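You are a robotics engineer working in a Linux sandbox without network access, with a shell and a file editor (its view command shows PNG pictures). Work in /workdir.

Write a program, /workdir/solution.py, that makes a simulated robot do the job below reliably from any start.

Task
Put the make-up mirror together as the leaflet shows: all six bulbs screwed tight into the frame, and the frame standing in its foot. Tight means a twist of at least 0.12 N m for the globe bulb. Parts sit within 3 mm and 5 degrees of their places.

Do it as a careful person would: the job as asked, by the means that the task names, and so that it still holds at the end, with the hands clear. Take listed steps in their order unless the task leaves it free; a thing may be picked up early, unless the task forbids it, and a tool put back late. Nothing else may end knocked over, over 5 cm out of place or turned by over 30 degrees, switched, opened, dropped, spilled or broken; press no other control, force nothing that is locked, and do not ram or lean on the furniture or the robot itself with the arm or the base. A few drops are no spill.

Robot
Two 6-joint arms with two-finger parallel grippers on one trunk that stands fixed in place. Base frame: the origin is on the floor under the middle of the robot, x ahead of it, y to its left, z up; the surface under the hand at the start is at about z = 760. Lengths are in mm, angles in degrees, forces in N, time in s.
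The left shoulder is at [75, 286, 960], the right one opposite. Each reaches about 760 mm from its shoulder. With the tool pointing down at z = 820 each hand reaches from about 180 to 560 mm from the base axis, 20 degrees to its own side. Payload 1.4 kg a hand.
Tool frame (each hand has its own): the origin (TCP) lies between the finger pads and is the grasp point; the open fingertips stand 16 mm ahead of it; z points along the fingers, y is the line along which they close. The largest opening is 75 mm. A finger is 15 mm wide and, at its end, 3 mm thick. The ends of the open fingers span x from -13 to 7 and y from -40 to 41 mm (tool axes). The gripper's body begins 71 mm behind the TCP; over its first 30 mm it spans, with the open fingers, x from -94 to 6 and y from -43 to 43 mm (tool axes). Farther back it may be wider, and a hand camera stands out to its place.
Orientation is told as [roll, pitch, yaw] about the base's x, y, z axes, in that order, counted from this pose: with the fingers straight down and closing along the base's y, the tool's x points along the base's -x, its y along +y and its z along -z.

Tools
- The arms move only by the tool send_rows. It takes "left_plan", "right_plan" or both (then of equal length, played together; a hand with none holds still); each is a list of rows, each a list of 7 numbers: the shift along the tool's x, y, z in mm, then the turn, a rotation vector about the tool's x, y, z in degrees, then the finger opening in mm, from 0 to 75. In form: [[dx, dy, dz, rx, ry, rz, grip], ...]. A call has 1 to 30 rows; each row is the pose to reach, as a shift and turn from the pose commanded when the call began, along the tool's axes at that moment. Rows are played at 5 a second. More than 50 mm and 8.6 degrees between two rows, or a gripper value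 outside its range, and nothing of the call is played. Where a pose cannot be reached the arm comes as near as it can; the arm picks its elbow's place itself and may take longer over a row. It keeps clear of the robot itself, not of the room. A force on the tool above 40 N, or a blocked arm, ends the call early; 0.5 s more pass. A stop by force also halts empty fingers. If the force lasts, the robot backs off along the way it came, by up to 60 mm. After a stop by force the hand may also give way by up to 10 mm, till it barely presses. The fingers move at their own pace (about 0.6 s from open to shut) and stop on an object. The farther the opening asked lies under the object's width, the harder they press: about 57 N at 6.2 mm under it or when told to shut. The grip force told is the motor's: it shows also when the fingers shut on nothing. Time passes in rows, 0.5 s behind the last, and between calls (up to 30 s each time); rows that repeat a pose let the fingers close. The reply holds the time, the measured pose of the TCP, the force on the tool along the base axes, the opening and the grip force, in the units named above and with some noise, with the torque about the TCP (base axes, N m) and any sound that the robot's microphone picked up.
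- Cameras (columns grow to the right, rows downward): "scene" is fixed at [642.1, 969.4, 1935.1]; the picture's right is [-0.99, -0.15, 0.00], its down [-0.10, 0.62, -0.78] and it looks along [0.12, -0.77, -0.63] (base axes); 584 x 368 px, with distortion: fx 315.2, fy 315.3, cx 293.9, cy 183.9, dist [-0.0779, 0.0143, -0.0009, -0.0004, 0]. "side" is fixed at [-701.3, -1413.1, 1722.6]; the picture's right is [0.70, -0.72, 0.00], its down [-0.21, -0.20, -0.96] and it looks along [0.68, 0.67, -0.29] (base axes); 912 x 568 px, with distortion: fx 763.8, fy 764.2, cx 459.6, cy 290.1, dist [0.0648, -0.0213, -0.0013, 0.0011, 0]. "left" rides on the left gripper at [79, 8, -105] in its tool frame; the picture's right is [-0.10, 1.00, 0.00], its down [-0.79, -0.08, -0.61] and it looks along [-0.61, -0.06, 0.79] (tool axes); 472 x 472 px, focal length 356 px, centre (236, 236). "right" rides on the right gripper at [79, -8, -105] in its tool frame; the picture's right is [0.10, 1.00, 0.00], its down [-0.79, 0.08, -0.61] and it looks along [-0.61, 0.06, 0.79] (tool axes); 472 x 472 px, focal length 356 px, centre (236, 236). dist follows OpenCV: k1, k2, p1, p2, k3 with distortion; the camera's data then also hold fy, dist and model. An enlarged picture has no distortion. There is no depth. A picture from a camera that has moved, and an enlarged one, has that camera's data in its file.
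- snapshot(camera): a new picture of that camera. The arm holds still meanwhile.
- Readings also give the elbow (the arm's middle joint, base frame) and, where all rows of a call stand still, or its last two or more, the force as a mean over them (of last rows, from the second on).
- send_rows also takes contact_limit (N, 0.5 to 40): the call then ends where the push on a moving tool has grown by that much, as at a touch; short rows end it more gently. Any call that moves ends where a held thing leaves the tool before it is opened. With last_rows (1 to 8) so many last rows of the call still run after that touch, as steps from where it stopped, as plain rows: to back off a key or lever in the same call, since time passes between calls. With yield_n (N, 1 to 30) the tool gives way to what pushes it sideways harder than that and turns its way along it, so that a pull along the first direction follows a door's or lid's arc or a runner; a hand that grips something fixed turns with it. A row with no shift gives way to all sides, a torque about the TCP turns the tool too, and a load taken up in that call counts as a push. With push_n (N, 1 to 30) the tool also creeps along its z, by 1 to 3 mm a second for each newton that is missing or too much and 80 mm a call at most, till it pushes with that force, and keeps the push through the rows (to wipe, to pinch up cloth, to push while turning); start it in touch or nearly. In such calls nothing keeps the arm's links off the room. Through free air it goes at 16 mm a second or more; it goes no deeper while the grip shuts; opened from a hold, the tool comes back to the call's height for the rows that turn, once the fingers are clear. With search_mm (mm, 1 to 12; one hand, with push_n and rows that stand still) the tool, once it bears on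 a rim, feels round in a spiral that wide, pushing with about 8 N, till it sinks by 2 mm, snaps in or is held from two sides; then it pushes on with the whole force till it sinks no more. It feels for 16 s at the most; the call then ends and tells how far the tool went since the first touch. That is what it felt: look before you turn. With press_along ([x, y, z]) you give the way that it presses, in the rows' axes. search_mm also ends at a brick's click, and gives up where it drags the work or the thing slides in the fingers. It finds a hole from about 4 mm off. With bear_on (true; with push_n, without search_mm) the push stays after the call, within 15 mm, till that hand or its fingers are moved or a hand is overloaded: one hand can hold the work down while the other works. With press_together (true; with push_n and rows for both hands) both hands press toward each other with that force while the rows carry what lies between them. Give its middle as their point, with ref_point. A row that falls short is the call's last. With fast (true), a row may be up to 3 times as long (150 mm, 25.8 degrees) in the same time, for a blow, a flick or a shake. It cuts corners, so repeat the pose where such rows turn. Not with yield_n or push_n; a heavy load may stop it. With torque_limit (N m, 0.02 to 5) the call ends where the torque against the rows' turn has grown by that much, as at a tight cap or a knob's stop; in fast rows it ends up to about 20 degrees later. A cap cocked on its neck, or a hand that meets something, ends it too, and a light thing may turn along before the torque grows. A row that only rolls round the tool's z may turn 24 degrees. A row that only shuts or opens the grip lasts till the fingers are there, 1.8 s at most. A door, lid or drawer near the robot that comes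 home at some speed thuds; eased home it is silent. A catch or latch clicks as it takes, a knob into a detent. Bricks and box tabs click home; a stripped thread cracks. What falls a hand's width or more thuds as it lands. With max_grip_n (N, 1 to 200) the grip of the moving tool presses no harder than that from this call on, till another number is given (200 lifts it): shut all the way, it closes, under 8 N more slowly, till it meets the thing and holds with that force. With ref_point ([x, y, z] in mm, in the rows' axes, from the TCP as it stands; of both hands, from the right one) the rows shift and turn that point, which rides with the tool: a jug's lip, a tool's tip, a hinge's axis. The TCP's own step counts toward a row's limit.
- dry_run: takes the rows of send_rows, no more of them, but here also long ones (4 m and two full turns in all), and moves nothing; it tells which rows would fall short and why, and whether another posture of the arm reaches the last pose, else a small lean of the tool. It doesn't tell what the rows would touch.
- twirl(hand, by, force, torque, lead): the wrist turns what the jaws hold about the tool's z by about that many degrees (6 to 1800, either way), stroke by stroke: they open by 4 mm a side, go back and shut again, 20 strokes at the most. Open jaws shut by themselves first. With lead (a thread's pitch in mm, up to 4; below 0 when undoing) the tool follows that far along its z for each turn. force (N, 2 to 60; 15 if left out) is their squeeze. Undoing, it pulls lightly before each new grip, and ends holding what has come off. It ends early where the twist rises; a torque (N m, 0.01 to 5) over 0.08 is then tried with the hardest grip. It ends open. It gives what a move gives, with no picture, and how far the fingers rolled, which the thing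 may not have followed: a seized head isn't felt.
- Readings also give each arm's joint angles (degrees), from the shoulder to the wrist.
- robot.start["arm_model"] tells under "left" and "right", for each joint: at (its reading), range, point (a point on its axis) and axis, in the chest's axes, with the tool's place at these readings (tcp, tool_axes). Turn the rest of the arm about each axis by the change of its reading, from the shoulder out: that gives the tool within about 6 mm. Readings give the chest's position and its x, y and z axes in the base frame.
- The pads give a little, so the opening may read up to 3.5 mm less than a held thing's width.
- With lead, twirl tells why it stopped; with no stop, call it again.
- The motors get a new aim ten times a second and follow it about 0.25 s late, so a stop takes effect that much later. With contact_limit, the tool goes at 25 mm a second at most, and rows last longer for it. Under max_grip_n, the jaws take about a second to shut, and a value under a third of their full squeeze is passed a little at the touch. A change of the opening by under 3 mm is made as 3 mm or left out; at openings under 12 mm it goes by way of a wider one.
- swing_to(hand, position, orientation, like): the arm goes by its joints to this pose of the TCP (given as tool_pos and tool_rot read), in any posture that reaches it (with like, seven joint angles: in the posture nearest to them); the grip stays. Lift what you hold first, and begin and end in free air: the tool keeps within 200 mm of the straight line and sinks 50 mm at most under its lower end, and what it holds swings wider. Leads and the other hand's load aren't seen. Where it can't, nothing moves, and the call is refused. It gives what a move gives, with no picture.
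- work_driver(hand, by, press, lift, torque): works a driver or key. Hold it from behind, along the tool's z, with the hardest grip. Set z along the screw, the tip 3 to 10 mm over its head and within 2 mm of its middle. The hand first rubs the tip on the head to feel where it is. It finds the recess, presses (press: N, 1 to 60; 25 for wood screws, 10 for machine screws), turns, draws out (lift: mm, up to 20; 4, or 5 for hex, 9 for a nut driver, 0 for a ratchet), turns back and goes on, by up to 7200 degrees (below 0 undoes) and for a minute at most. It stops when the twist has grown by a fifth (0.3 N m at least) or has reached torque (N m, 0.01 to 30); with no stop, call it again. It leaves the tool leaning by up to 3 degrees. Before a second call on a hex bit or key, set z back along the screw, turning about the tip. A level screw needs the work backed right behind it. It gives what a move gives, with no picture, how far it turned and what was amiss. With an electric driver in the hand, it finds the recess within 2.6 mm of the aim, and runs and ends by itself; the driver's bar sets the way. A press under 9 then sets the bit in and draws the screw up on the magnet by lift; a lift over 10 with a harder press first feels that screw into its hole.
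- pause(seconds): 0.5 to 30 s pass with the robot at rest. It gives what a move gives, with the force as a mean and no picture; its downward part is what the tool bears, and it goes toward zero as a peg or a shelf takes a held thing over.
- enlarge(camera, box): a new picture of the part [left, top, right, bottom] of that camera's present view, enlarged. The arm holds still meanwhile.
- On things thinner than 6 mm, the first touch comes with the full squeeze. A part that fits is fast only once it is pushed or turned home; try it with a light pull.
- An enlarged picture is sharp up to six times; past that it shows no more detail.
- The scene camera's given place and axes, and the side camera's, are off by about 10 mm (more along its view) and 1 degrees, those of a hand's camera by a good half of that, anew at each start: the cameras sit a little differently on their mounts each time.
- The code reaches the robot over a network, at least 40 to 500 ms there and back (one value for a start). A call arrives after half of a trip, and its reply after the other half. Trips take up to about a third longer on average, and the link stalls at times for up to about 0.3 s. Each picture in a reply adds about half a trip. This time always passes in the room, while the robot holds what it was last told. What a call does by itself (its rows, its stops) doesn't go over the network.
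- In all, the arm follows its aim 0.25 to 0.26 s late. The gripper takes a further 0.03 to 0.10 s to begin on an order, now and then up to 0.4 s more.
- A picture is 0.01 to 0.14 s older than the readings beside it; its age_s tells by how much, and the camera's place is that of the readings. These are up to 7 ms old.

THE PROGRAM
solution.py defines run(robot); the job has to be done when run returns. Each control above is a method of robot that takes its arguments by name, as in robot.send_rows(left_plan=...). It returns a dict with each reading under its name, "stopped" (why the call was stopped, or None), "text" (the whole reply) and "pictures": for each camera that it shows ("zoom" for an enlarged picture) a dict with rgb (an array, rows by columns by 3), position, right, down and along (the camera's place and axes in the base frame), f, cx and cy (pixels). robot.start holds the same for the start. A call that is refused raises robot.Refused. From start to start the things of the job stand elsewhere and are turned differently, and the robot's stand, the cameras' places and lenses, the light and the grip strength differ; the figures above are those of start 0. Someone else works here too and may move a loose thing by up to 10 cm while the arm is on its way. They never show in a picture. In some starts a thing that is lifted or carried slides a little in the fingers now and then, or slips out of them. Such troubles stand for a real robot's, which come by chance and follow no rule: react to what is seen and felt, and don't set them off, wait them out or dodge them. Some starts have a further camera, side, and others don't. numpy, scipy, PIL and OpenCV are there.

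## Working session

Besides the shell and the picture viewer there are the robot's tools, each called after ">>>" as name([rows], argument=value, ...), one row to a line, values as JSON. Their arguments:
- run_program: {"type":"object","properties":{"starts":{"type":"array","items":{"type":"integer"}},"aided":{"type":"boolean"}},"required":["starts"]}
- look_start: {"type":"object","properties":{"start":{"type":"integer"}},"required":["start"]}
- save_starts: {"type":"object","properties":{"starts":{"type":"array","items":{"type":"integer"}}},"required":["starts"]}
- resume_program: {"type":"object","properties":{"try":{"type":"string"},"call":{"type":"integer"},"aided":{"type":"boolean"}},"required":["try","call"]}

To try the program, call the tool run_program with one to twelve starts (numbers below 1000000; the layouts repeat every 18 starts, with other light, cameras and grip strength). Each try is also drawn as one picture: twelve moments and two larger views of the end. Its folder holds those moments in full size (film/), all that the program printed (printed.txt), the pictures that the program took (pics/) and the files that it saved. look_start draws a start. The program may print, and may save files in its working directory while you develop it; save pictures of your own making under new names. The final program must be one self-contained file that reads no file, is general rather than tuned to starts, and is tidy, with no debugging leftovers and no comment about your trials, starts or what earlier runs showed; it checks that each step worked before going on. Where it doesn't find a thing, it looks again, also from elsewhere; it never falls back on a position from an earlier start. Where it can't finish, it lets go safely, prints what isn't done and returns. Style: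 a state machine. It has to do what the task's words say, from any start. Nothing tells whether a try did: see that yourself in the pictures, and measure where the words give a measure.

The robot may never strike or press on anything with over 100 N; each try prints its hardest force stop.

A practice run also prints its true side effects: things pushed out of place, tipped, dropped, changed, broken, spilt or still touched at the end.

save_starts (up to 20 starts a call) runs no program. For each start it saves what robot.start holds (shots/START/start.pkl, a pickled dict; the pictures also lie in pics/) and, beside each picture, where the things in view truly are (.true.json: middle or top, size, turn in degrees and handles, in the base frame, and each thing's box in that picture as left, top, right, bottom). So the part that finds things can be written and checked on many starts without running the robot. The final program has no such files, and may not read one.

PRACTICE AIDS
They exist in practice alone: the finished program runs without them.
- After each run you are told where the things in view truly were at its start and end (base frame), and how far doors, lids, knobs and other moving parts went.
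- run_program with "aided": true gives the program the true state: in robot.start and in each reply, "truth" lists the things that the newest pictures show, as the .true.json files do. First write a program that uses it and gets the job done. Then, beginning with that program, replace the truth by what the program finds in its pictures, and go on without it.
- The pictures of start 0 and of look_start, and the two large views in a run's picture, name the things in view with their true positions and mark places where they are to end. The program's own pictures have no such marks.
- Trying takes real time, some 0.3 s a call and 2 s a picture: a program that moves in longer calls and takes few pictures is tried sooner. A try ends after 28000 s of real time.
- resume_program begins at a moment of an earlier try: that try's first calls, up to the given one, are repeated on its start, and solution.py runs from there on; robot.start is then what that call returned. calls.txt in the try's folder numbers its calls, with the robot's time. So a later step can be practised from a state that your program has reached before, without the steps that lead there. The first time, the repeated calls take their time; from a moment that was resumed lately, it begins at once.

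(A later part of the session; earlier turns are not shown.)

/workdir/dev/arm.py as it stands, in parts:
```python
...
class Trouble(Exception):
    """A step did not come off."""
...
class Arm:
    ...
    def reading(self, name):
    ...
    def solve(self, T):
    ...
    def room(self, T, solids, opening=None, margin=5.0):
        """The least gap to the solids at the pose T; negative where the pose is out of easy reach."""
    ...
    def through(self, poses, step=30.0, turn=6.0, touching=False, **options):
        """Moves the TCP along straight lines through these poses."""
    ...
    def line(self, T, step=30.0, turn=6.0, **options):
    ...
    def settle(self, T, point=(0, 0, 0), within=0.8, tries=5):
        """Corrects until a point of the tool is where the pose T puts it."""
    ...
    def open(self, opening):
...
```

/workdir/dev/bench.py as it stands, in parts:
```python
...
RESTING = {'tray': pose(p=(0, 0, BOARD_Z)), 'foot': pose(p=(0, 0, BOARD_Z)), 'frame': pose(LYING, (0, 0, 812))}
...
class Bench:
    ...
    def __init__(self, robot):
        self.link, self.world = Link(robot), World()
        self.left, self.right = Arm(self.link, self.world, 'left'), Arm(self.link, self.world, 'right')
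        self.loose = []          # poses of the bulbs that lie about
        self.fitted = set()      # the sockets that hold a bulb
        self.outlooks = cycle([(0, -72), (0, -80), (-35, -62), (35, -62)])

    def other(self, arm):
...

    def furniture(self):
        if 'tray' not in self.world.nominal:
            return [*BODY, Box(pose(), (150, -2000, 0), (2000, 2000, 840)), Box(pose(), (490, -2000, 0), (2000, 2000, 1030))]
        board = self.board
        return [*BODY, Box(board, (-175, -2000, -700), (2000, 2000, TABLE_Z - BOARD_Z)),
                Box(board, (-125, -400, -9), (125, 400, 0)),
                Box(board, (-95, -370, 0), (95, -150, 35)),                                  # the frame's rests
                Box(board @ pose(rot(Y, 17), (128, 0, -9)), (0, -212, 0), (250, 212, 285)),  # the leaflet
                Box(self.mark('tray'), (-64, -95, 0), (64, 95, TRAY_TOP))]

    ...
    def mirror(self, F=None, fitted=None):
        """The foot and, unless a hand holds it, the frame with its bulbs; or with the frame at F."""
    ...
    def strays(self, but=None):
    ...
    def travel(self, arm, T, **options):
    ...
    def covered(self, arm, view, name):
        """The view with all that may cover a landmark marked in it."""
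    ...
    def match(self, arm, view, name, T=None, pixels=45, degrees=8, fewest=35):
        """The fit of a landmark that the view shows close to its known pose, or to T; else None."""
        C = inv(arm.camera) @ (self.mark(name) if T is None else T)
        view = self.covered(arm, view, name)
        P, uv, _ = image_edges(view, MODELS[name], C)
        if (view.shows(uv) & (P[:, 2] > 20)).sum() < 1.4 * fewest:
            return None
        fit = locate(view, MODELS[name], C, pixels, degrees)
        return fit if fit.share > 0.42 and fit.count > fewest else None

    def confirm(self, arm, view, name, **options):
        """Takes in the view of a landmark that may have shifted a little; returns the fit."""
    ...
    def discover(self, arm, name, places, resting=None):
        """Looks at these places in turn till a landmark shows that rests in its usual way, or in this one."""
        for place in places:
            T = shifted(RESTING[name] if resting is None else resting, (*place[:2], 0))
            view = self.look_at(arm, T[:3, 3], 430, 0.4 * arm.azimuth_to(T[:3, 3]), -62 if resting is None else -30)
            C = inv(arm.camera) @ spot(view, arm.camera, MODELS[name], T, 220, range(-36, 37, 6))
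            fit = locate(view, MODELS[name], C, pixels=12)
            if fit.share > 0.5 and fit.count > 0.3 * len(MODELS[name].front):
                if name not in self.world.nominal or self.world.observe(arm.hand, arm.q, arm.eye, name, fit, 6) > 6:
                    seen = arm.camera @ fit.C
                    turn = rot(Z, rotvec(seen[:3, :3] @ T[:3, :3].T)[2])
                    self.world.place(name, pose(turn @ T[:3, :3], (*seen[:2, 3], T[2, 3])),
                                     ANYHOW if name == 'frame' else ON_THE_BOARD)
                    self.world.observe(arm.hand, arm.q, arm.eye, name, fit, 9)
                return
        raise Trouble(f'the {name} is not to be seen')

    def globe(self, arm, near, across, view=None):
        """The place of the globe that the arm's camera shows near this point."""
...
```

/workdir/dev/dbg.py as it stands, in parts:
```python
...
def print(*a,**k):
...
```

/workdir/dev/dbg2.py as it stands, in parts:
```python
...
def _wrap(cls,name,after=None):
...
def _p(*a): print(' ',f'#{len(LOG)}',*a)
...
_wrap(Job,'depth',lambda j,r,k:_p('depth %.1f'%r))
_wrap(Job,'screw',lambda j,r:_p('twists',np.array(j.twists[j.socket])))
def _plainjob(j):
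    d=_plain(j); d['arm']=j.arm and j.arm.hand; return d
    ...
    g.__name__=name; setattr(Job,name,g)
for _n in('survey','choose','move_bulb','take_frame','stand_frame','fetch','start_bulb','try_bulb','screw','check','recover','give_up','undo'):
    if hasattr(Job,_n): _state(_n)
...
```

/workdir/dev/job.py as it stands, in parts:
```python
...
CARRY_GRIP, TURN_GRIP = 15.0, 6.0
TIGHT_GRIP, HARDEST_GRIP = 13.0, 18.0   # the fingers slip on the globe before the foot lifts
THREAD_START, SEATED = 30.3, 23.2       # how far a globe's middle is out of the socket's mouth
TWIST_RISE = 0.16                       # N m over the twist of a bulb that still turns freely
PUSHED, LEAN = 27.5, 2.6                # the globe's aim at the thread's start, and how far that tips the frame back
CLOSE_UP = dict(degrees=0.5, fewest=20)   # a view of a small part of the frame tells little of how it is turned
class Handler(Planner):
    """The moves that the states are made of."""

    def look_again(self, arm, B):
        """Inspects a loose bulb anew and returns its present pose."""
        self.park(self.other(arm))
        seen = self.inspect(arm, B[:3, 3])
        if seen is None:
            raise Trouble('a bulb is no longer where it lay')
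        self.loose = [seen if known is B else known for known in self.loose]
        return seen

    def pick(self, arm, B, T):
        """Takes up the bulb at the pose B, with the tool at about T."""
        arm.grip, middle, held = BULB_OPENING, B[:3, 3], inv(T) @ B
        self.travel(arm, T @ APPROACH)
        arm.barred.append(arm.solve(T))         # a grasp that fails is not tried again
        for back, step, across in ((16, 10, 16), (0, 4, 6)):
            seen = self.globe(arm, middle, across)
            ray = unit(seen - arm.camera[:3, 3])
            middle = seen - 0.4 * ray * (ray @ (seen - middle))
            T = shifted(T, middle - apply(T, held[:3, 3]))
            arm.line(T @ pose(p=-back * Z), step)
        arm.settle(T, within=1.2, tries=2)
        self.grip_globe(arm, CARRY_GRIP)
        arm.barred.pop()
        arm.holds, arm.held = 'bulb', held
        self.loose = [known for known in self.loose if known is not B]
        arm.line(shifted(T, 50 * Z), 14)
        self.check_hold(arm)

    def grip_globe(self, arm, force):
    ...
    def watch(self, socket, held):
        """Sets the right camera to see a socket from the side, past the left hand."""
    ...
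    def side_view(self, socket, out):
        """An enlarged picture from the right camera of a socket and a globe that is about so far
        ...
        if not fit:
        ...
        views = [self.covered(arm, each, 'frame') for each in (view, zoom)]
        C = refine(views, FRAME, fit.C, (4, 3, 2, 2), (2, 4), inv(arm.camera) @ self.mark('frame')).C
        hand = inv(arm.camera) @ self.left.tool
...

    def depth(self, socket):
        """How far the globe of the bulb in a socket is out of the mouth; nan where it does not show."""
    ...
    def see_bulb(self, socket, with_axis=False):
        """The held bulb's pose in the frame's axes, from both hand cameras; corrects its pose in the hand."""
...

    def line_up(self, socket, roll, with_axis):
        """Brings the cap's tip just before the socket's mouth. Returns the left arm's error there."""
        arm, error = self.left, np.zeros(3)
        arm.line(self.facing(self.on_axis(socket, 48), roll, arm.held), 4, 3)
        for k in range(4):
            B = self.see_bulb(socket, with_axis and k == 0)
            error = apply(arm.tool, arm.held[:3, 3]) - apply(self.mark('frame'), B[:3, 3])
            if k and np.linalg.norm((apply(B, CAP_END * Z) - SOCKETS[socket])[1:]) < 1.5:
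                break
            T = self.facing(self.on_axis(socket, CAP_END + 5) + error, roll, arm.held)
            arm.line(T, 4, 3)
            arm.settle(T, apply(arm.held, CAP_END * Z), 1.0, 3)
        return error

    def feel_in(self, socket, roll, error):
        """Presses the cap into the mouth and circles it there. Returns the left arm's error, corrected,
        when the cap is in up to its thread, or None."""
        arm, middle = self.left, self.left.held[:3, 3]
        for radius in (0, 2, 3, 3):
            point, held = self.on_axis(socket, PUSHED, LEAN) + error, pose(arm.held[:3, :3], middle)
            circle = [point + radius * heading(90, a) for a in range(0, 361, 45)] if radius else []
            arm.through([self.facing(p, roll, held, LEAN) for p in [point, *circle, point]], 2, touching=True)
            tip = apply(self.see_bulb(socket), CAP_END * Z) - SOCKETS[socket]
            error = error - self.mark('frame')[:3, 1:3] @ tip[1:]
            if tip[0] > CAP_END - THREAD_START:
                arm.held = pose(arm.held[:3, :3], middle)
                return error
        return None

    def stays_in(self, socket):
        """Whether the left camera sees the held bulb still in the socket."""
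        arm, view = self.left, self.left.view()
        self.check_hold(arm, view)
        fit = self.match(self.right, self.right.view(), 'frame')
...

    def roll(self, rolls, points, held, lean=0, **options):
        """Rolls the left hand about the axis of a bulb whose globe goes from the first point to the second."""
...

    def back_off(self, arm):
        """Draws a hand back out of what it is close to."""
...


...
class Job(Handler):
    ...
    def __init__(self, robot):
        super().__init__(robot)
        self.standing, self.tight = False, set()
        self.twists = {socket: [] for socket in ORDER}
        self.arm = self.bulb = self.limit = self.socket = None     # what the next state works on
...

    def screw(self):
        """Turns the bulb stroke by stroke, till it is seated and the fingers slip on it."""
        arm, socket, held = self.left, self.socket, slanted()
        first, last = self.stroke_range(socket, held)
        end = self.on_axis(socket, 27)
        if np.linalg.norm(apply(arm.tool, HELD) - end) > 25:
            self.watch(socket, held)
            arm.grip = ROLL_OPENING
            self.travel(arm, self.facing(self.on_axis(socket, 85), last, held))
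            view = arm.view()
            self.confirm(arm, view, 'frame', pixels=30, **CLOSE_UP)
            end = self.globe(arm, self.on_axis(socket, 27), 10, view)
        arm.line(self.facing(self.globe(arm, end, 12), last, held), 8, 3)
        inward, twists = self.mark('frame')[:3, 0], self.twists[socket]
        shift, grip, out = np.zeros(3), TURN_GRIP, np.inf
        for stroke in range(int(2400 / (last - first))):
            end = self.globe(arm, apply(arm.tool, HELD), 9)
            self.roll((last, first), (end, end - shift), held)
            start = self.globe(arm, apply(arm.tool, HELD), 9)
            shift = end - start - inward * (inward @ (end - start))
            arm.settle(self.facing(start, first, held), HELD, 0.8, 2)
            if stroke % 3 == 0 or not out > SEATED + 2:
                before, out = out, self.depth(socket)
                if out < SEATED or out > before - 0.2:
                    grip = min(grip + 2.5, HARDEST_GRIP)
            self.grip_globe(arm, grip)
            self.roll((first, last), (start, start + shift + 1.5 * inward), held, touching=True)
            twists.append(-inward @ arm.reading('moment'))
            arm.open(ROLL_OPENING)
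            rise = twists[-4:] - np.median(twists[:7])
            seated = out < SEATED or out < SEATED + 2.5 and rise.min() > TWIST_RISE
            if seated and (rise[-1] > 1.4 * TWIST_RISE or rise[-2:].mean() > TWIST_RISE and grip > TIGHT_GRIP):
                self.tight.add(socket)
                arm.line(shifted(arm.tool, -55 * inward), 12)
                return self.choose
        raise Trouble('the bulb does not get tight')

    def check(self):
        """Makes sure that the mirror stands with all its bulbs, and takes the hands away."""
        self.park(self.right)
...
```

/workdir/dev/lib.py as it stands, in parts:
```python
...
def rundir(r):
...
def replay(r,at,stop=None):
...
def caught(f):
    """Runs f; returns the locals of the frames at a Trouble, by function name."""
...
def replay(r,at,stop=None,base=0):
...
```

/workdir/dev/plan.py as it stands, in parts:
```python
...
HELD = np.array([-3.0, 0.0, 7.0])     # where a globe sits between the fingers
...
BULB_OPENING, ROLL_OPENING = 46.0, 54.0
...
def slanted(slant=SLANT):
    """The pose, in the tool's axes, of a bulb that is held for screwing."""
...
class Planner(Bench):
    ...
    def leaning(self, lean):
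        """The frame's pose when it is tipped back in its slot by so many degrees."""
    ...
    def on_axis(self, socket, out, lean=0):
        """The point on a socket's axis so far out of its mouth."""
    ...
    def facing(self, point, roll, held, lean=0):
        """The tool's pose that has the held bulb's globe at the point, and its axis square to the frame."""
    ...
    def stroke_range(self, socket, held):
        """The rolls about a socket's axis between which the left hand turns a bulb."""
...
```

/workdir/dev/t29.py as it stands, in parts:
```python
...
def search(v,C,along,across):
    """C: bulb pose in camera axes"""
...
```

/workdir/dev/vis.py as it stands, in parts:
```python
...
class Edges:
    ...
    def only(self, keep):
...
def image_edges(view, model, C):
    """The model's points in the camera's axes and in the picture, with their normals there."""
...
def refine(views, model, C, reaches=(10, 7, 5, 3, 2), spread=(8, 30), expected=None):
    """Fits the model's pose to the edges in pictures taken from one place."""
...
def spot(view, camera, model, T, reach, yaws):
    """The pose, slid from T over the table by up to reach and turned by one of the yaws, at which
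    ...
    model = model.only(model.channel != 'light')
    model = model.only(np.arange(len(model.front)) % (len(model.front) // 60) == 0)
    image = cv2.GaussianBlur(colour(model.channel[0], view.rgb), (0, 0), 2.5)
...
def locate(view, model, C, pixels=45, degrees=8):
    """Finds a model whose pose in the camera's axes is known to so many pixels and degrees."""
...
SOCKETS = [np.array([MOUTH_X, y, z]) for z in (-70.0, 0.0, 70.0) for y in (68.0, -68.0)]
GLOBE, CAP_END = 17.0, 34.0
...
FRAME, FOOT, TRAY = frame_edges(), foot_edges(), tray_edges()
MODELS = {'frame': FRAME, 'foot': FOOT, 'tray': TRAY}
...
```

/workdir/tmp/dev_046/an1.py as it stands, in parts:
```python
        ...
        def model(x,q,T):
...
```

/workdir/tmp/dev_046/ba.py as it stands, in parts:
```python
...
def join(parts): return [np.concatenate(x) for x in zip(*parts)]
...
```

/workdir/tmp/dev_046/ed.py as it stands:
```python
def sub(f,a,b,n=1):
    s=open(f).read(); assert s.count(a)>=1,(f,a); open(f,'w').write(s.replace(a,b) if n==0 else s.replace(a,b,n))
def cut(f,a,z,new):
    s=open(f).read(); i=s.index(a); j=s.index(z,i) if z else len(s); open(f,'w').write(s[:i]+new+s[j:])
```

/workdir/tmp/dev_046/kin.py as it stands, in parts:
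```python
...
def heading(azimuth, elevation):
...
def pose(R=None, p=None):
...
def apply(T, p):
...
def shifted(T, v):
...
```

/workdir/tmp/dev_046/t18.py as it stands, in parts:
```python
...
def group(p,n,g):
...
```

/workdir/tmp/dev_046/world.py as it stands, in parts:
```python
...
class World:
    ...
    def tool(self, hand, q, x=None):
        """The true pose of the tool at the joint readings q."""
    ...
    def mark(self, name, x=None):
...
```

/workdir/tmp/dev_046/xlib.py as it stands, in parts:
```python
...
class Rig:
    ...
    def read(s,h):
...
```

View /workdir/tmp/a.png

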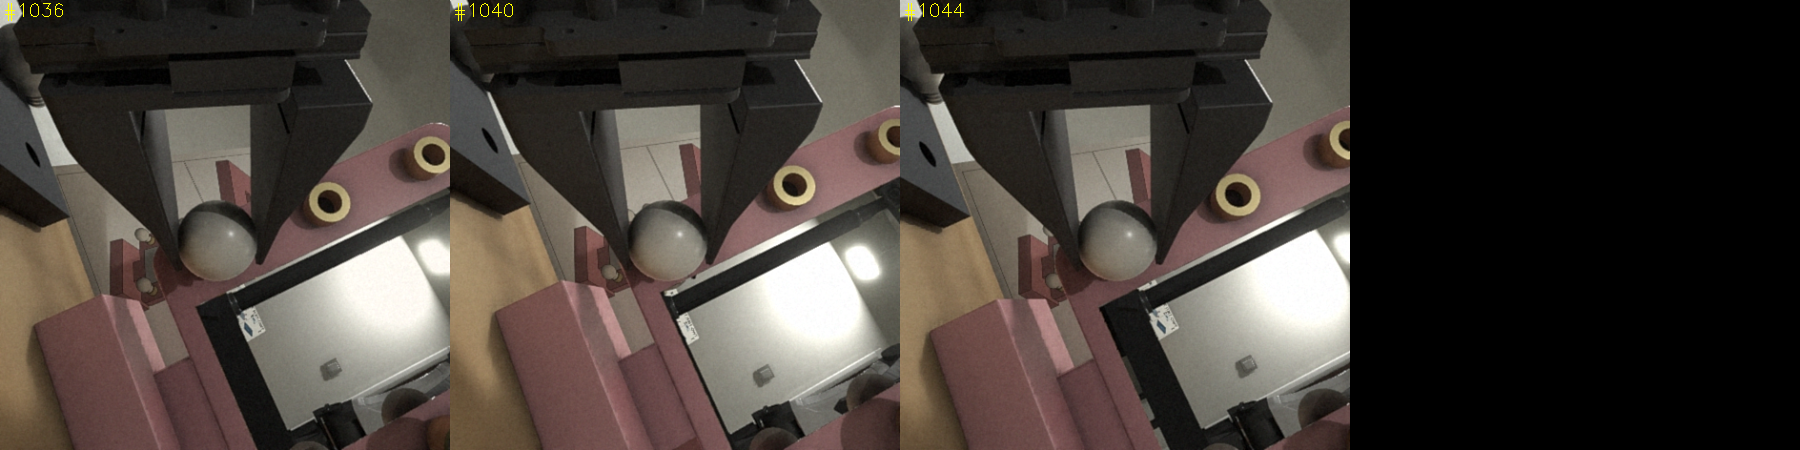

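```bash
cd /workdir/dev && cat > t46.py <<'E'
from lib import *
import re
for r in sys.argv[1:]:
    T=open(rundir(r)+'/dbg.txt').read().split('\n'); out=[];sock=None;on=False
    for l in T:
        m=re.search(r'watch (\d)',l)
        if m: sock=m.group(1)
        if 'lined up' in l: on=True; out.append([sock]); continue
        m=re.search(r' bulb \[([^]]*)\] tip \[([^]]*)\]',l)
        if m and on: out[-1].append((float(m.group(1).split()[0]),*map(float,m.group(2).split())))
        elif 'obs' not in l and 'send_rows' not in l: on=False
    print(r,' | '.join(f"s{o[0]} n{len(o)-1} "+('%.0f,%.0f'%o[1][1:] if len(o)>1 else '') for o in out))
E
python3 t46.py 46_20 46_23 46_25 46_36 46_37 49_25 50_26 50_27 50_28 50_29 50_30 50_31
```

```text
46_20 s1 n4 -2,-0 | s3 n2 -0,8 | s5 n0 
46_23 s1 n2 -3,0 | s3 n2 -4,9 | s5 n1 -0,0 | s0 n1 1,0 | s2 n2 -2,2 | s4 n2 -1,1
46_25 s1 n1 -1,0 | s3 n1 -1,1 | s3 n2 -1,1 | s5 n2 -0,1 | s0 n1 -0,1 | s2 n2 -3,-2 | s4 n1 1,1
46_36 s1 n2 -3,3 | s3 n1 -0,1 | s5 n2 -1,-0 | s0 n8 -2,0 | s0 n6 -2,1 | s0 n4 -3,1 | s0 n1 -1,0 | s2 n1 0,0 | s4 n6 -1,0 | s4 n1 0,1
46_37 s1 n2 -3,-1 | s3 n2 0,1 | s5 n2 -0,1 | s0 n1 -1,0 | s2 n1 0,1 | s4 n7 -0,-0 | s4 n1 -1,1
49_25 s3 n1 0,0 | s5 n1 1,1 | s0 n1 -0,3 | s2 n1 -1,-1 | s2 n1 -0,-0 | s4 n1 -1,-1 | s4 n1 -0,-0
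50_26 s1 n1 0,-0 | s3 n2 -2,-2 | s5 n3 -2,3 | s0 n1 -0,-0 | s2 n1 -0,-0 | s4 n1 -0,-0
50_27 s1 n1 -0,-0 | s3 n1 0,-0 | s5 n2 1,2 | s0 n1 -0,-0 | s2 n1 -0,-0 | s4 n2 -0,-0
50_28 s1 n1 -0,-0 | s3 n1 0,0 | s5 n3 -2,-0 | s0 n4 -4,-10 | s0 n4 -4,-10 | s0 n4 -4,-10 | s0 n2 -2,-1 | s2 n2 -2,1 | s4 n2 -4,4
50_29 s1 n1 -0,-0 | s3 n2 -0,-0 | s5 n3 -1,-0 | s0 n1 -0,0 | s2 n1 -0,0 | s4 n1 -0,0
50_30 s1 n1 -0,-0 | s3 n4 -0,-0 | s3 n3 -3,-2 | s5 n1 -0,-0 | s0 n1 -0,-0 | s2 n1 -0,0 | s4 n1 -0,-0
50_31 s1 n3 -3,-6 | s3 n1 0,-0 | s5 n1 0,0 | s0 n1 -0,-0 | s2 n2 -2,-1 | s4 n2 -5,1
```

```bash
cd /workdir/dev && grep -n "MODELS" *.py | grep -v "^t[0-9]\|^e[0-9]\|^x" | cut -c1-170; python3 - <<'E'
exec(open('ed.py').read())
# tight places
sub('job.py','''        arm.barred.append(arm.solve(T))         # a grasp that fails is not tried again
''','''        if arm.room(T, self.furniture() + self.mirror() + self.strays(B), BULB_OPENING, -9) < 2:
            arm.grip = BULB_OPENING - 5
        arm.barred.append(arm.solve(T))         # a grasp that fails is not tried again
''')
sub('job.py','''            arm.line(T @ pose(p=-back * Z), step)
        arm.settle(T, within=1.2, tries=2)
''','''            arm.line(T @ pose(p=-back * Z), step)
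        if arm.reading('ft_force')[2] > 9 and np.linalg.norm(arm.tool[:3, 3] - T[:3, 3]) > 3:
            raise Trouble('a finger has come down on something')
        arm.settle(T, within=1.2, tries=2)
''')
# line up with the lean
cut('job.py','''    def line_up(self''','''    def stays_in(self''','''    def line_up(self, socket, roll, with_axis):
        """Brings the cap's tip just before the socket's mouth. Returns the left arm's error there."""
        arm, error = self.left, np.zeros(3)
        stem = CAP_END * self.leaning(LEAN)[:3, 0]
        arm.line(self.facing(self.on_axis(socket, 14) - stem, roll, arm.held, LEAN), 4, 3)
        for k in range(4):
            B = self.see_bulb(socket, with_axis and k == 0)
            error = apply(arm.tool, arm.held[:3, 3]) - apply(self.mark('frame'), B[:3, 3])
            if k and np.linalg.norm((apply(B, CAP_END * Z) - SOCKETS[socket])[1:]) < 1.5:
                break
            T = self.facing(self.on_axis(socket, 5) - stem + error, roll, arm.held, LEAN)
            arm.line(T, 4, 3)
            arm.settle(T, apply(arm.held, CAP_END * Z), 1.0, 3)
        return error

    def feel_in(self, socket, roll, error):
        """Presses the cap into the mouth and circles it there. Returns the left arm's error, corrected,
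        when the cap is in up to its thread, or None."""
        arm, middle, tip = self.left, self.left.held[:3, 3], np.zeros(3)
        for radius in (0, 2, 3, 2, 3):
            point, held = self.on_axis(socket, PUSHED, LEAN) + error, pose(arm.held[:3, :3], middle)
            way = [point, *[point + radius * heading(90, a) for a in range(0, 361, 45) if radius]]
            if np.linalg.norm(tip[1:]) > 3.5:       # the tip is on the rim: it is set in anew
                way = [point - 10 * self.mark('frame')[:3, 0]]
            arm.through([self.facing(p, roll, held, LEAN) for p in [*way, point]], 2, touching=True)
            tip = apply(self.see_bulb(socket), CAP_END * Z) - SOCKETS[socket]
            error = error - self.mark('frame')[:3, 1:3] @ tip[1:]
            if tip[0] > CAP_END - THREAD_START and np.linalg.norm(tip[1:]) < 3.5:
                arm.held = pose(arm.held[:3, :3], middle)
                return error
        return None

''')
sub('job.py','''    def back_off(self, arm):''','''    def wind_back(self, first, last):
        """Rolls the open left hand back round a bulb in its socket. Returns the places that the
        globe seems to have at the first and at the last roll."""
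        arm, inward = self.left, self.mark('frame')[:3, 0]
        end = self.globe(arm, apply(arm.tool, HELD), 13)
        self.roll((last, first), (end, end - self.drift * (last - first)), slanted())
        start = self.globe(arm, apply(arm.tool, HELD), 10)
        self.drift = (end - start - inward * (inward @ (end - start))) / (last - first)
        arm.settle(self.facing(start, first, slanted()), HELD, 0.8, 2)
        return start, start + (self.drift + 0.018 * inward) * (last - first)

    def stroke(self, rolls, points, grip):
        """Grips the globe, turns it and lets it go. Returns the twist read at the stroke's end."""
        self.grip_globe(self.left, grip)
        self.roll(rolls, points, slanted(), touching=True)
        twist = -self.mark('frame')[:3, 0] @ self.left.reading('moment')
        self.left.open(ROLL_OPENING)
        return twist

    def back_off(self, arm):''')
sub('job.py','''    """The moves that the states are made of."""

''','''    """The moves that the states are made of."""

    drift = np.zeros(3)      # how far a globe seems to shift, by the left arm's errors, for each degree of roll

''')
cut('job.py','''    def screw(self):''','''    def check(self):''','''    def screw(self):
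        """Turns the bulb stroke by stroke till it is seated."""
        arm, socket, held = self.left, self.socket, slanted()
        rolls = first, last = self.stroke_range(socket, held)
        end = self.on_axis(socket, 27)
        if np.linalg.norm(apply(arm.tool, HELD) - end) > 25:
            self.watch(socket, held)
            arm.grip = ROLL_OPENING
            self.travel(arm, self.facing(self.on_axis(socket, 85), last, held))
            view = arm.view()
            self.confirm(arm, view, 'frame', pixels=30, **CLOSE_UP)
            end = self.globe(arm, self.on_axis(socket, 27), 10, view)
        arm.line(self.facing(self.globe(arm, end, 12), last, held), 8, 3)
        self.drift, twists, grip, out = np.zeros(3), self.twists[socket], TURN_GRIP, np.inf
        for stroke in range(int(2000 / (last - first))):
            points = self.wind_back(*rolls)
            if stroke % 3 == 0 or not out > SEATED + 2:
                before, out = out, self.depth(socket)
                if out < SEATED or out > before - 0.2:
                    grip = min(grip + 2.5, TIGHT_GRIPS[1])
            twists.append(self.stroke(rolls, points, grip))
            if out < SEATED or out < SEATED + 2 and min(twists[-3:]) > np.median(twists[:7]) + TWIST_RISE:
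                return self.tighten
        raise Trouble('the bulb does not get down to its seat')

    def tighten(self):
        """Gives the seated bulb short strokes, with a firmer and firmer grip, till it takes the twist."""
        arm, socket = self.left, self.socket
        last = self.stroke_range(socket, slanted())[1]
        rolls, rises = (last - TIGHT_STROKE, last), [0.0]
        for grip in TIGHT_GRIPS:
            rises.append(self.stroke(rolls, self.wind_back(*rolls), grip) - np.median(self.twists[socket][:7]))
            if rises[-1] > 1.4 * TWIST_RISE or sorted(rises)[-2] > TWIST_RISE and grip > TIGHT_GRIPS[0]:
                self.tight.add(socket)
                arm.line(shifted(arm.tool, -55 * self.mark('frame')[:3, 0]), 12)
                return self.choose
        raise Trouble('the bulb does not get tight')

''')
sub('job.py','''TIGHT_GRIP, HARDEST_GRIP = 13.0, 18.0   # the fingers slip on the globe before the foot lifts
''','''TIGHT_GRIPS = (11, 13, 15, 16, 17, 18, 19, 20, 21, 22)     # the fingers slip on the globe before the foot lifts
TIGHT_STROKE = 40
''')
sub('dbg2.py',"'try_bulb','screw',","'try_bulb','screw','tighten',")
sub('dbg2.py',"def _plainjob(j):","_wrap(Job,'stroke',lambda j,r,rolls,p,grip:grip>8 and _p('stroke',rolls,grip,'rise %.2f'%(r-np.median(j.twists[j.socket][:7] or [0]))))\ndef _plainjob(j):")
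sub('dbg2.py',"_wrap(Job,'screw',lambda j,r:_p('twists',np.array(j.twists[j.socket])))\n","")
E
cat world.py space.py
```

```text
bench.py:113:        P, uv, _ = image_edges(view, MODELS[name], C)
bench.py:116:        fit = locate(view, MODELS[name], C, pixels, degrees)
bench.py:139:            C = inv(arm.camera) @ spot(view, arm.camera, MODELS[name], T, 220, range(-36, 37, 6))
bench.py:140:            fit = locate(view, MODELS[name], C, pixels=12)
bench.py:141:            if fit.share > 0.5 and fit.count > 0.3 * len(MODELS[name].front):
vis.py:300:MODELS = {'frame': FRAME, 'foot': FOOT, 'tray': TRAY}


# ---------------------------------------------------------------- where things are

class World:
    """A Kalman filter over the errors of both arms' readings and the poses of the landmarks."""

    ARM_SPREAD = np.repeat([2.5, 2.5, 1.0, 8.0, 0.6, 0.8], 3)   # joints, shoulder turn and shift, tool turn and shift
    ARMS = {'left': slice(0, 18), 'right': slice(18, 36)}
    MARKS = {'foot': slice(36, 42), 'frame': slice(42, 48), 'tray': slice(48, 54)}

    def __init__(self):
        self.x = np.zeros(54)
        self.P = np.diag(np.concatenate([self.ARM_SPREAD, self.ARM_SPREAD, np.ones(18)]) ** 2)
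        self.nominal = {}

    def _errors(self, hand, x):
        a = (self.x if x is None else x)[self.ARMS[hand]]
        return a[:6], pose(p=SHOULDER[hand]) @ nudge(a[6:12]) @ pose(p=-SHOULDER[hand]), nudge(a[12:])

    def tool(self, hand, q, x=None):
        """The true pose of the tool at the joint readings q."""
        offsets, base, tip = self._errors(hand, x)
        return base @ links(hand, q + offsets)[-1] @ tip

    def readings(self, hand, T):
        """The joint readings at which the tool truly has the pose T, or None."""
        offsets, base, tip = self._errors(hand, None)
        q = joints(hand, inv(base) @ T @ inv(tip))
        return None if q is None else q - offsets

    def place(self, name, T, spread):
        """Starts a landmark anew at about this pose."""
        s = self.MARKS[name]
        self.nominal[name], self.x[s], self.P[s], self.P[:, s] = T, 0, 0, 0
        self.P[s, s] = np.diag(np.square(spread))

    def loosen(self, name, spread):
        """Allows that a landmark has moved by about so much."""
        s = self.MARKS[name]
        self.P[s, s] += np.diag(np.square(spread))

    def drift(self, hand, degrees):
        """Allows that an arm's errors have changed with its posture."""
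        joint = np.r_[self.ARMS[hand]][:6]
        self.P[joint, joint] += degrees ** 2

    def mark(self, name, x=None):
        return moved(self.nominal[name], (self.x if x is None else x)[self.MARKS[name]])

    def observe(self, hand, q, eye, name, fit, gate=6.0):
        """Takes in a landmark's pose as a hand camera saw it, unless it is more than gate
        standard deviations off; returns that distance."""
        def miss(x):
            return difference(fit.C, eye @ inv(self.tool(hand, q, x)) @ self.mark(name, x))

        lever = np.eye(6)
        lever[3:, :3] = np.radians(np.cross(np.eye(3), fit.C[:3, 3] - eye[:3, 3]).T)
        noise = 2 * fit.covariance + lever @ np.diag(np.repeat([0.12, 0.4], 3) ** 2) @ lever.T
        x = self.x
        for _ in range(3):
            r, H = miss(x), np.zeros((6, len(x)))
            for i in np.r_[self.ARMS[hand], self.MARKS[name]]:
                H[:, i] = (r - miss(x + 0.01 * np.eye(len(x))[i])) / 0.01
            r = r + H @ (x - self.x)
            weight = np.linalg.inv(H @ self.P @ H.T + noise)
            gain = self.P @ H.T @ weight
            x = self.x + gain @ r
        distance = float(np.sqrt(r @ weight @ r))
        if distance < gate:
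            self.x, self.P = x, self.P - gain @ H @ self.P
            self.P = (self.P + self.P.T) / 2
        return distance


# ---------------------------------------------------------------- clearance

FINGER = np.array([[-8, 0, 16], [5, 0, 17], [5, 3, 17], [6, 8, -11],
                   [6, 0, -71], [-94, 0, -71], [6, 32, -60], [-94, 8, -71.0]])


@lru_cache
def hand_balls(opening):
    """Balls (x, y, z, radius) that cover the gripper and its camera, in the tool's axes."""
    finger = np.vstack([np.linspace(FINGER[a], FINGER[b], n) for a, b, n in ((0, 5, 12), (2, 3, 4), (3, 6, 5), (0, 6, 6))])
    finger = np.column_stack([finger + [0, opening / 2, 0], np.full(len(finger), 2.0)])
    body = [[x, y, -86, 19] for x in (-80, -44, -8) for y in (-42, -14, 14, 42)]
    rest = [[-44, 0, -125, 38], [-44, 0, -166, 48], [20, 0, -108, 12], [50, 0, -110, 12], [85, 0, -113, 30]]
    return np.vstack([finger, finger * [1, -1, 1, 1], body, rest])


BULB_BALLS = np.array([[0, 0, 0, GLOBE], [0, 0, 17, NECK], [0, 0, 28, 7]])
FRAME_BALLS = np.array([[-4, y, z, 17] for y in range(-75, 76, 25) for z in range(-90, 91, 30)]
                       + [[0, y, z, 8] for y in (-18, 0, 18) for z in (-115, -130, -143)], float)
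SHAPES = {'bulb': BULB_BALLS, 'frame': FRAME_BALLS}


def placed(T, balls):
    return np.column_stack([apply(T, balls[:, :3]), balls[:, 3]])


def fitted_balls(sockets):
    """Balls that cover the bulbs in these sockets, in the frame's axes."""
    return np.array([ball for k in sockets for ball in placed(bulb_pose(SOCKETS[k] - 24 * X, X), BULB_BALLS)]).reshape(-1, 4)


def limb_balls(hand, q):
    """Balls that cover the elbow and forearm, in the base frame."""
    shoulder, elbow, wrist = (T[:3, 3] for T in links(hand, q)[1:4])
    centres = np.vstack([np.linspace(shoulder, elbow, 5)[3:4], np.linspace(elbow, wrist, 6)])
    return np.column_stack([centres, np.full(len(centres), 45.0)])


class Box:
    def __init__(self, T, low, high):
        self.inverse, self.middle, self.half = inv(T), np.add(low, high) / 2, np.subtract(high, low) / 2

    def gap(self, balls):
        d = abs(apply(self.inverse, balls[:, :3]) - self.middle) - self.half
        return (np.linalg.norm(np.maximum(d, 0), axis=1) + np.minimum(d.max(1), 0) - balls[:, 3]).min()


class Balls:
    def __init__(self, balls, margin=0.0):
        self.balls = balls + [0, 0, 0, margin]

    def gap(self, balls):
        return (cdist(balls[:, :3], self.balls[:, :3]) - balls[:, 3:] - self.balls[:, 3]).min()


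def shortest_route(nodes, passable):
    """The shortest chain from the first to the last of these joint readings whose links are passable."""
    cost = cdist(nodes * JOINT_WEIGHT, nodes * JOINT_WEIGHT) + 10
    queue, reached = [(0.0, 0.0, [0])], set()
    while queue:
        _, spent, chain = heapq.heappop(queue)
        i = chain[-1]
        if i in reached or (i and not passable(nodes[chain[-2]], nodes[i])):
            continue
        if i == len(nodes) - 1:
            return nodes[chain[1:]]
        reached.add(i)
        for j in set(range(len(nodes))) - reached:
            heapq.heappush(queue, (spent + cost[i, j] + cost[j, -1], spent + cost[i, j], chain + [j]))
    return None
```

```bash
cd /workdir/dev && python3 - <<'E'
exec(open('ed.py').read())
sub('vis.py',"MODELS = {'frame': FRAME,","PLATE = FRAME.only(FRAME.front[:, 2] > -115)      # what shows of the frame when it stands in its foot\nMODELS = {'frame': FRAME,")
sub('bench.py',"        self.fitted = set()      # the sockets that hold a bulb\n","        self.fitted = set()      # the sockets that hold a bulb\n        self.standing = False    # whether the frame stands in its foot\n")
sub('bench.py','''    def furniture(self):''','''    def model(self, name):
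        return PLATE if name == 'frame' and self.standing else MODELS[name]

    def furniture(self):''')
sub('bench.py','''        view = self.covered(arm, view, name)
        P, uv, _ = image_edges(view, MODELS[name], C)''','''        view, model = self.covered(arm, view, name), self.model(name)
        P, uv, _ = image_edges(view, model, C)''')
sub('bench.py',"fit = locate(view, MODELS[name], C, pixels, degrees)","fit = locate(view, model, C, pixels, degrees)")
sub('bench.py','''        for place in places:
            T = shifted(RESTING''','''        model = self.model(name)
        for place in places:
            T = shifted(RESTING''')
sub('bench.py',"spot(view, arm.camera, MODELS[name],","spot(view, arm.camera, model,")
sub('bench.py',"locate(view, MODELS[name], C, pixels=12)","locate(view, model, C, pixels=12)")
sub('bench.py',"len(MODELS[name].front)","len(model.front)")
sub('job.py',"        self.standing, self.tight = False, set()\n","        self.tight = set()\n")
sub('job.py',"C = refine(views, FRAME, fit.C, (4, 3, 2, 2), (2, 4)","C = refine(views, PLATE, fit.C, (4, 3, 2, 2), (2, 4)")
sub('job.py','''        rolls, rises = (last - TIGHT_STROKE, last), [0.0]
        for grip in TIGHT_GRIPS:
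            rises.append(self.stroke(rolls, self.wind_back(*rolls), grip) - np.median(self.twists[socket][:7]))
            if rises[-1] > 1.4 * TWIST_RISE or sorted(rises)[-2] > TWIST_RISE and grip > TIGHT_GRIPS[0]:
''','''        rolls, twists = (last - TIGHT_STROKE, last), []
        for grip, rise in zip(TIGHT_GRIPS, TIGHT_RISES):
            twists.append(self.stroke(rolls, self.wind_back(*rolls), grip))
            if max(twists) > np.median(self.twists[socket][:7]) + rise:
''')
sub('job.py','''TIGHT_STROKE = 40
''','''TIGHT_RISES = np.linspace(0.22, 0.14, len(TIGHT_GRIPS))    # N m over the twist of a bulb that turns freely
TIGHT_STROKE = 40                       # degrees
''')
sub('job.py',"TWIST_RISE = 0.16                       # N m over the twist of a bulb that still turns freely\n","")
sub('job.py',"np.median(twists[:7]) + TWIST_RISE","np.median(twists[:7]) + TIGHT_RISES[-1]")
E
./mk.sh dbg.py dbg2.py; python3 - <<'E'
from lib import *
j=replay('50_30',264); o=caught(j.state)
E
```

```text
replay differs at 269 send_rows swing_to
-> Done 
['caught', 'start_bulb', 'line_up', 'line', 'through', 'follow', 'play', 'call', 'f']
```

>>> run_program(starts=[32,33,34,35,38,42])

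```text
start 32: the program ran to its end; ended at 2278 s after 1309 calls; force stops 0; side effects: none; picture: runs/051_start32/film.png
truly, at the start (base frame, mm): pink mirror frame middle [515.0, -208.0, 818.0], turned 180.0 degrees; globe bulb middle [502.0, 63.0, 783.0], turned 27.0 degrees; globe bulb middle [408.0, 159.0, 783.0], turned -13.0 degrees; globe bulb middle [417.0, 303.0, 786.0], turned -81.0 degrees; globe bulb middle [507.0, 379.0, 783.0], turned 58.0 degrees; globe bulb middle [405.0, -20.0, 786.0], turned -90.0 degrees; globe bulb middle [481.0, 140.0, 786.0], turned 106.0 degrees
truly, at the end (base frame, mm): pink mirror frame middle [564.0, 30.0, 904.0], turned -90.0 degrees; globe bulb middle [532.0, 98.0, 996.0], turned -88.0 degrees; globe bulb middle [538.0, -38.0, 856.0], turned -88.0 degrees; globe bulb middle [533.0, -38.0, 996.0], turned -93.0 degrees; globe bulb middle [537.0, 98.0, 856.0], turned -92.0 degrees; globe bulb middle [535.0, 98.0, 926.0], turned 62.0 degrees; globe bulb middle [535.0, -38.0, 926.0], turned -88.0 degrees
The mirror stands in its foot, with all six bulbs tight.

start 33: the program ran to its end; ended at 2116 s after 1001 calls; force stops 0; side effects: none; picture: runs/051_start33/film.png
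truly, at the start (base frame, mm): pink mirror frame middle [515.0, -258.0, 818.0], turned 180.0 degrees; globe bulb middle [413.0, 79.0, 783.0], turned 107.0 degrees; globe bulb middle [421.0, -21.0, 783.0], turned 65.0 degrees; globe bulb middle [481.0, 140.0, 800.0], turned -171.0 degrees; globe bulb middle [484.0, -53.0, 785.0], turned 53.0 degrees; globe bulb middle [421.0, 334.0, 786.0], turned 88.0 degrees; globe bulb middle [431.0, 196.0, 786.0], turned -11.0 degrees; mirror kit board middle [515.0, -20.0, 782.0], turned -90.0 degrees; pink mirror foot middle [575.0, -20.0, 785.0], turned -90.0 degrees
truly, at the end (base frame, mm): pink mirror frame middle [564.0, -21.0, 904.0], turned -90.0 degrees; globe bulb middle [533.0, -89.0, 996.0], turned -88.0 degrees; globe bulb middle [559.0, 268.0, 800.0], turned -56.0 degrees; globe bulb middle [535.0, -89.0, 926.0], turned -82.0 degrees; globe bulb middle [538.0, -89.0, 856.0], turned -88.0 degrees; globe bulb middle [504.0, 65.0, 783.0], turned 29.0 degrees; globe bulb middle [537.0, 47.0, 856.0], turned -91.0 degrees; mirror kit board middle [515.0, -20.0, 782.0], turned -90.0 degrees; pink mirror foot middle [574.0, -21.0, 785.0], turned -90.0 degrees; mirror kit leaflet middle [743.0, -20.0, 893.0], turned -90.0 degrees; lipstick cap middle [888.0, 6.0, 806.0], turned 174.0 degrees; lipstick cap middle [887.0, -19.0, 816.0], turned 172.0 degrees; slim lipstick cap middle [886.0, -43.0, 828.0], turned 170.0 degrees; lipstick cap middle [912.0, 2.0, 808.0], turned 169.0 degrees; lipstick cap middle [913.0, -23.0, 814.0], turned 176.0 degrees; eye pencil middle [869.0, -118.0, 835.0], turned -89.0 degrees
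fetch: a bulb is no longer where it lay
recover: send_rows was refused: 75.1 is not a number from 0 to 75
recover: send_rows was refused: 75.1 is not a number from 0 to 75
recover: send_rows was refused: 75.1 is not a number from 0 to 75
recover: send_rows was refused: 75.1 is not a number from 0 to 75
recover: send_rows was refused: 75.1 is not a number from 0 to 75
recover: send_rows was refused: 75.1 is not a number from 0 to 75
recover: send_rows was refused: 75.1 is not a number from 0 to 75
recover: send_rows was refused: 75.1 is not a number from 0 to 75
free_hands: send_rows was refused: 75.1 is not a number from 0 to 75
free_hands: send_rows was refused: 75.1 is not a number from 0 to 75
Not done: 2 bulbs are not screwed tight, and the mirror is unchecked.

start 34: the program ran to its end; ended at 2209 s after 1307 calls; force stops 0; side effects: none; picture: runs/051_start34/film.png
truly, at the start (base frame, mm): pink mirror frame middle [465.0, -308.0, 818.0], turned 180.0 degrees; globe bulb middle [469.0, 313.0, 783.0], turned 117.0 degrees; globe bulb middle [565.0, 258.0, 783.0], turned 27.0 degrees; globe bulb middle [374.0, 97.0, 784.0], turned 51.0 degrees; globe bulb middle [420.0, 42.0, 788.0], turned -115.0 degrees; globe bulb middle [377.0, 223.0, 786.0], turned -52.0 degrees; globe bulb middle [408.0, -98.0, 786.0], turned -29.0 degrees; mirror kit board middle [465.0, -70.0, 782.0], turned -90.0 degrees; pink mirror foot middle [525.0, -70.0, 785.0], turned -90.0 degrees; mirror kit leaflet middle [693.0, -70.0, 893.0], turned -90.0 degrees
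truly, at the end (base frame, mm): pink mirror frame middle [514.0, -70.0, 904.0], turned -89.0 degrees; globe bulb middle [486.0, -139.0, 926.0], turned -88.0 degrees; globe bulb middle [483.0, -139.0, 996.0], turned 87.0 degrees; globe bulb middle [488.0, -139.0, 856.0], turned -89.0 degrees; globe bulb middle [487.0, -3.0, 856.0], turned -88.0 degrees; globe bulb middle [484.0, -3.0, 926.0], turned -88.0 degrees; globe bulb middle [482.0, -3.0, 996.0], turned -85.0 degrees
The mirror stands in its foot, with all six bulbs tight.

start 35: the program ran to its end; ended at 2047 s after 933 calls; force stops 0; side effects: none; picture: runs/051_start35/film.png
truly, at the start (base frame, mm): pink mirror frame middle [365.0, -158.0, 818.0], turned -180.0 degrees; globe bulb middle [336.0, 422.0, 783.0], turned -9.0 degrees; globe bulb middle [462.0, 253.0, 783.0], turned -16.0 degrees; globe bulb middle [275.0, 104.0, 785.0], turned -1.0 degrees; globe bulb middle [258.0, 38.0, 786.0], turned -25.0 degrees; globe bulb middle [327.0, 48.0, 785.0], turned 4.0 degrees; globe bulb middle [333.0, 104.0, 785.0], turned 0.0 degrees; mirror kit board middle [365.0, 80.0, 782.0], turned -90.0 degrees; pink mirror foot middle [425.0, 80.0, 785.0], turned -90.0 degrees; mirror kit leaflet middle [593.0, 80.0, 893.0], turned -90.0 degrees
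truly, at the end (base frame, mm): pink mirror frame middle [416.0, 80.0, 904.0], turned -91.0 degrees; globe bulb middle [333.0, 233.0, 800.0], turned -38.0 degrees; globe bulb middle [407.0, 364.0, 800.0], turned 4.0 degrees; globe bulb middle [408.0, 303.0, 800.0], turned 35.0 degrees; globe bulb middle [409.0, 238.0, 800.0], turned -87.0 degrees; globe bulb middle [276.0, 151.0, 783.0], turned -163.0 degrees; globe bulb middle [332.0, 295.0, 800.0], turned -114.0 degrees; mirror kit board middle [365.0, 80.0, 782.0], turned -90.0 degrees; pink mirror foot middle [427.0, 79.0, 785.0], turned -91.0 degrees; mirror kit leaflet middle [593.0, 80.0, 893.0], turned -90.0 degrees
fetch: the left hand has no room to turn the bulb
move_bulb: stopped in row 5 (left hand): the arm was blocked (forearm on something outside); the commanded pose is now the measured one
fetch: the left hand has no room to turn the bulb
fetch: the left hand has no room to turn the bulb
fetch: the left hand has no room to turn the bulb
fetch: the left hand has no room to turn the bulb
fetch: the left hand has no room to turn the bulb
fetch: the left hand has no room to turn the bulb
fetch: the left hand has no room to turn the bulb
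Not done: 6 bulbs are not screwed tight, and the mirror is unchecked.

start 38: the program ran to its end; ended at 2573 s after 1288 calls; force stops 0; side effects: none; picture: runs/051_start38/film.png
truly, at the start (base frame, mm): pink mirror frame middle [515.0, -208.0, 818.0], turned 180.0 degrees; globe bulb middle [404.0, 41.0, 783.0], turned -90.0 degrees; globe bulb middle [500.0, 386.0, 783.0], turned 53.0 degrees; globe bulb middle [400.0, 176.0, 785.0], turned 44.0 degrees; globe bulb middle [427.0, 316.0, 785.0], turned -50.0 degrees; globe bulb middle [477.0, 58.0, 786.0], turned -58.0 degrees; globe bulb middle [460.0, 130.0, 786.0], turned 111.0 degrees; mirror kit board middle [515.0, 30.0, 782.0], turned -90.0 degrees; pink mirror foot middle [575.0, 30.0, 785.0], turned -90.0 degrees
truly, at the end (base frame, mm): pink mirror frame middle [562.0, 30.0, 904.0], turned -89.0 degrees; globe bulb middle [529.0, 97.0, 996.0], turned -89.0 degrees; globe bulb middle [535.0, 97.0, 856.0], turned -87.0 degrees; globe bulb middle [532.0, -39.0, 996.0], turned -88.0 degrees; globe bulb middle [537.0, -39.0, 856.0], turned -87.0 degrees; globe bulb middle [532.0, 97.0, 926.0], turned -89.0 degrees; globe bulb middle [535.0, -39.0, 926.0], turned -89.0 degrees
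The mirror stands in its foot, with all six bulbs tight.

start 42: the program ran to its end; ended at 2932 s after 1414 calls; force stops 0; side effects: none; picture: runs/051_start42/film.png
truly, at the start (base frame, mm): pink mirror frame middle [465.0, -258.0, 818.0], turned 180.0 degrees; globe bulb middle [333.0, 159.0, 780.0], turned -178.0 degrees; globe bulb middle [381.0, 96.0, 783.0], turned 31.0 degrees; globe bulb middle [392.0, 352.0, 786.0], turned -7.0 degrees; globe bulb middle [375.0, 255.0, 786.0], turned 25.0 degrees; globe bulb middle [501.0, 89.0, 786.0], turned 111.0 degrees; globe bulb middle [417.0, -39.0, 786.0], turned 137.0 degrees; mirror kit board middle [465.0, -20.0, 782.0], turned -90.0 degrees; pink mirror foot middle [525.0, -20.0, 785.0], turned -90.0 degrees; mirror kit leaflet middle [693.0, -20.0, 893.0], turned -90.0 degrees
truly, at the end (base frame, mm): pink mirror frame middle [514.0, -20.0, 904.0], turned -89.0 degrees; globe bulb middle [484.0, -88.0, 996.0], turned -89.0 degrees; globe bulb middle [485.0, 48.0, 926.0], turned 96.0 degrees; globe bulb middle [489.0, -88.0, 856.0], turned -88.0 degrees; globe bulb middle [487.0, -88.0, 926.0], turned -70.0 degrees; globe bulb middle [487.0, 48.0, 856.0], turned -89.0 degrees; globe bulb middle [482.0, 48.0, 996.0], turned -85.0 degrees
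fetch: a bulb is no longer where it lay
The mirror stands in its foot, with all six bulbs tight.
```

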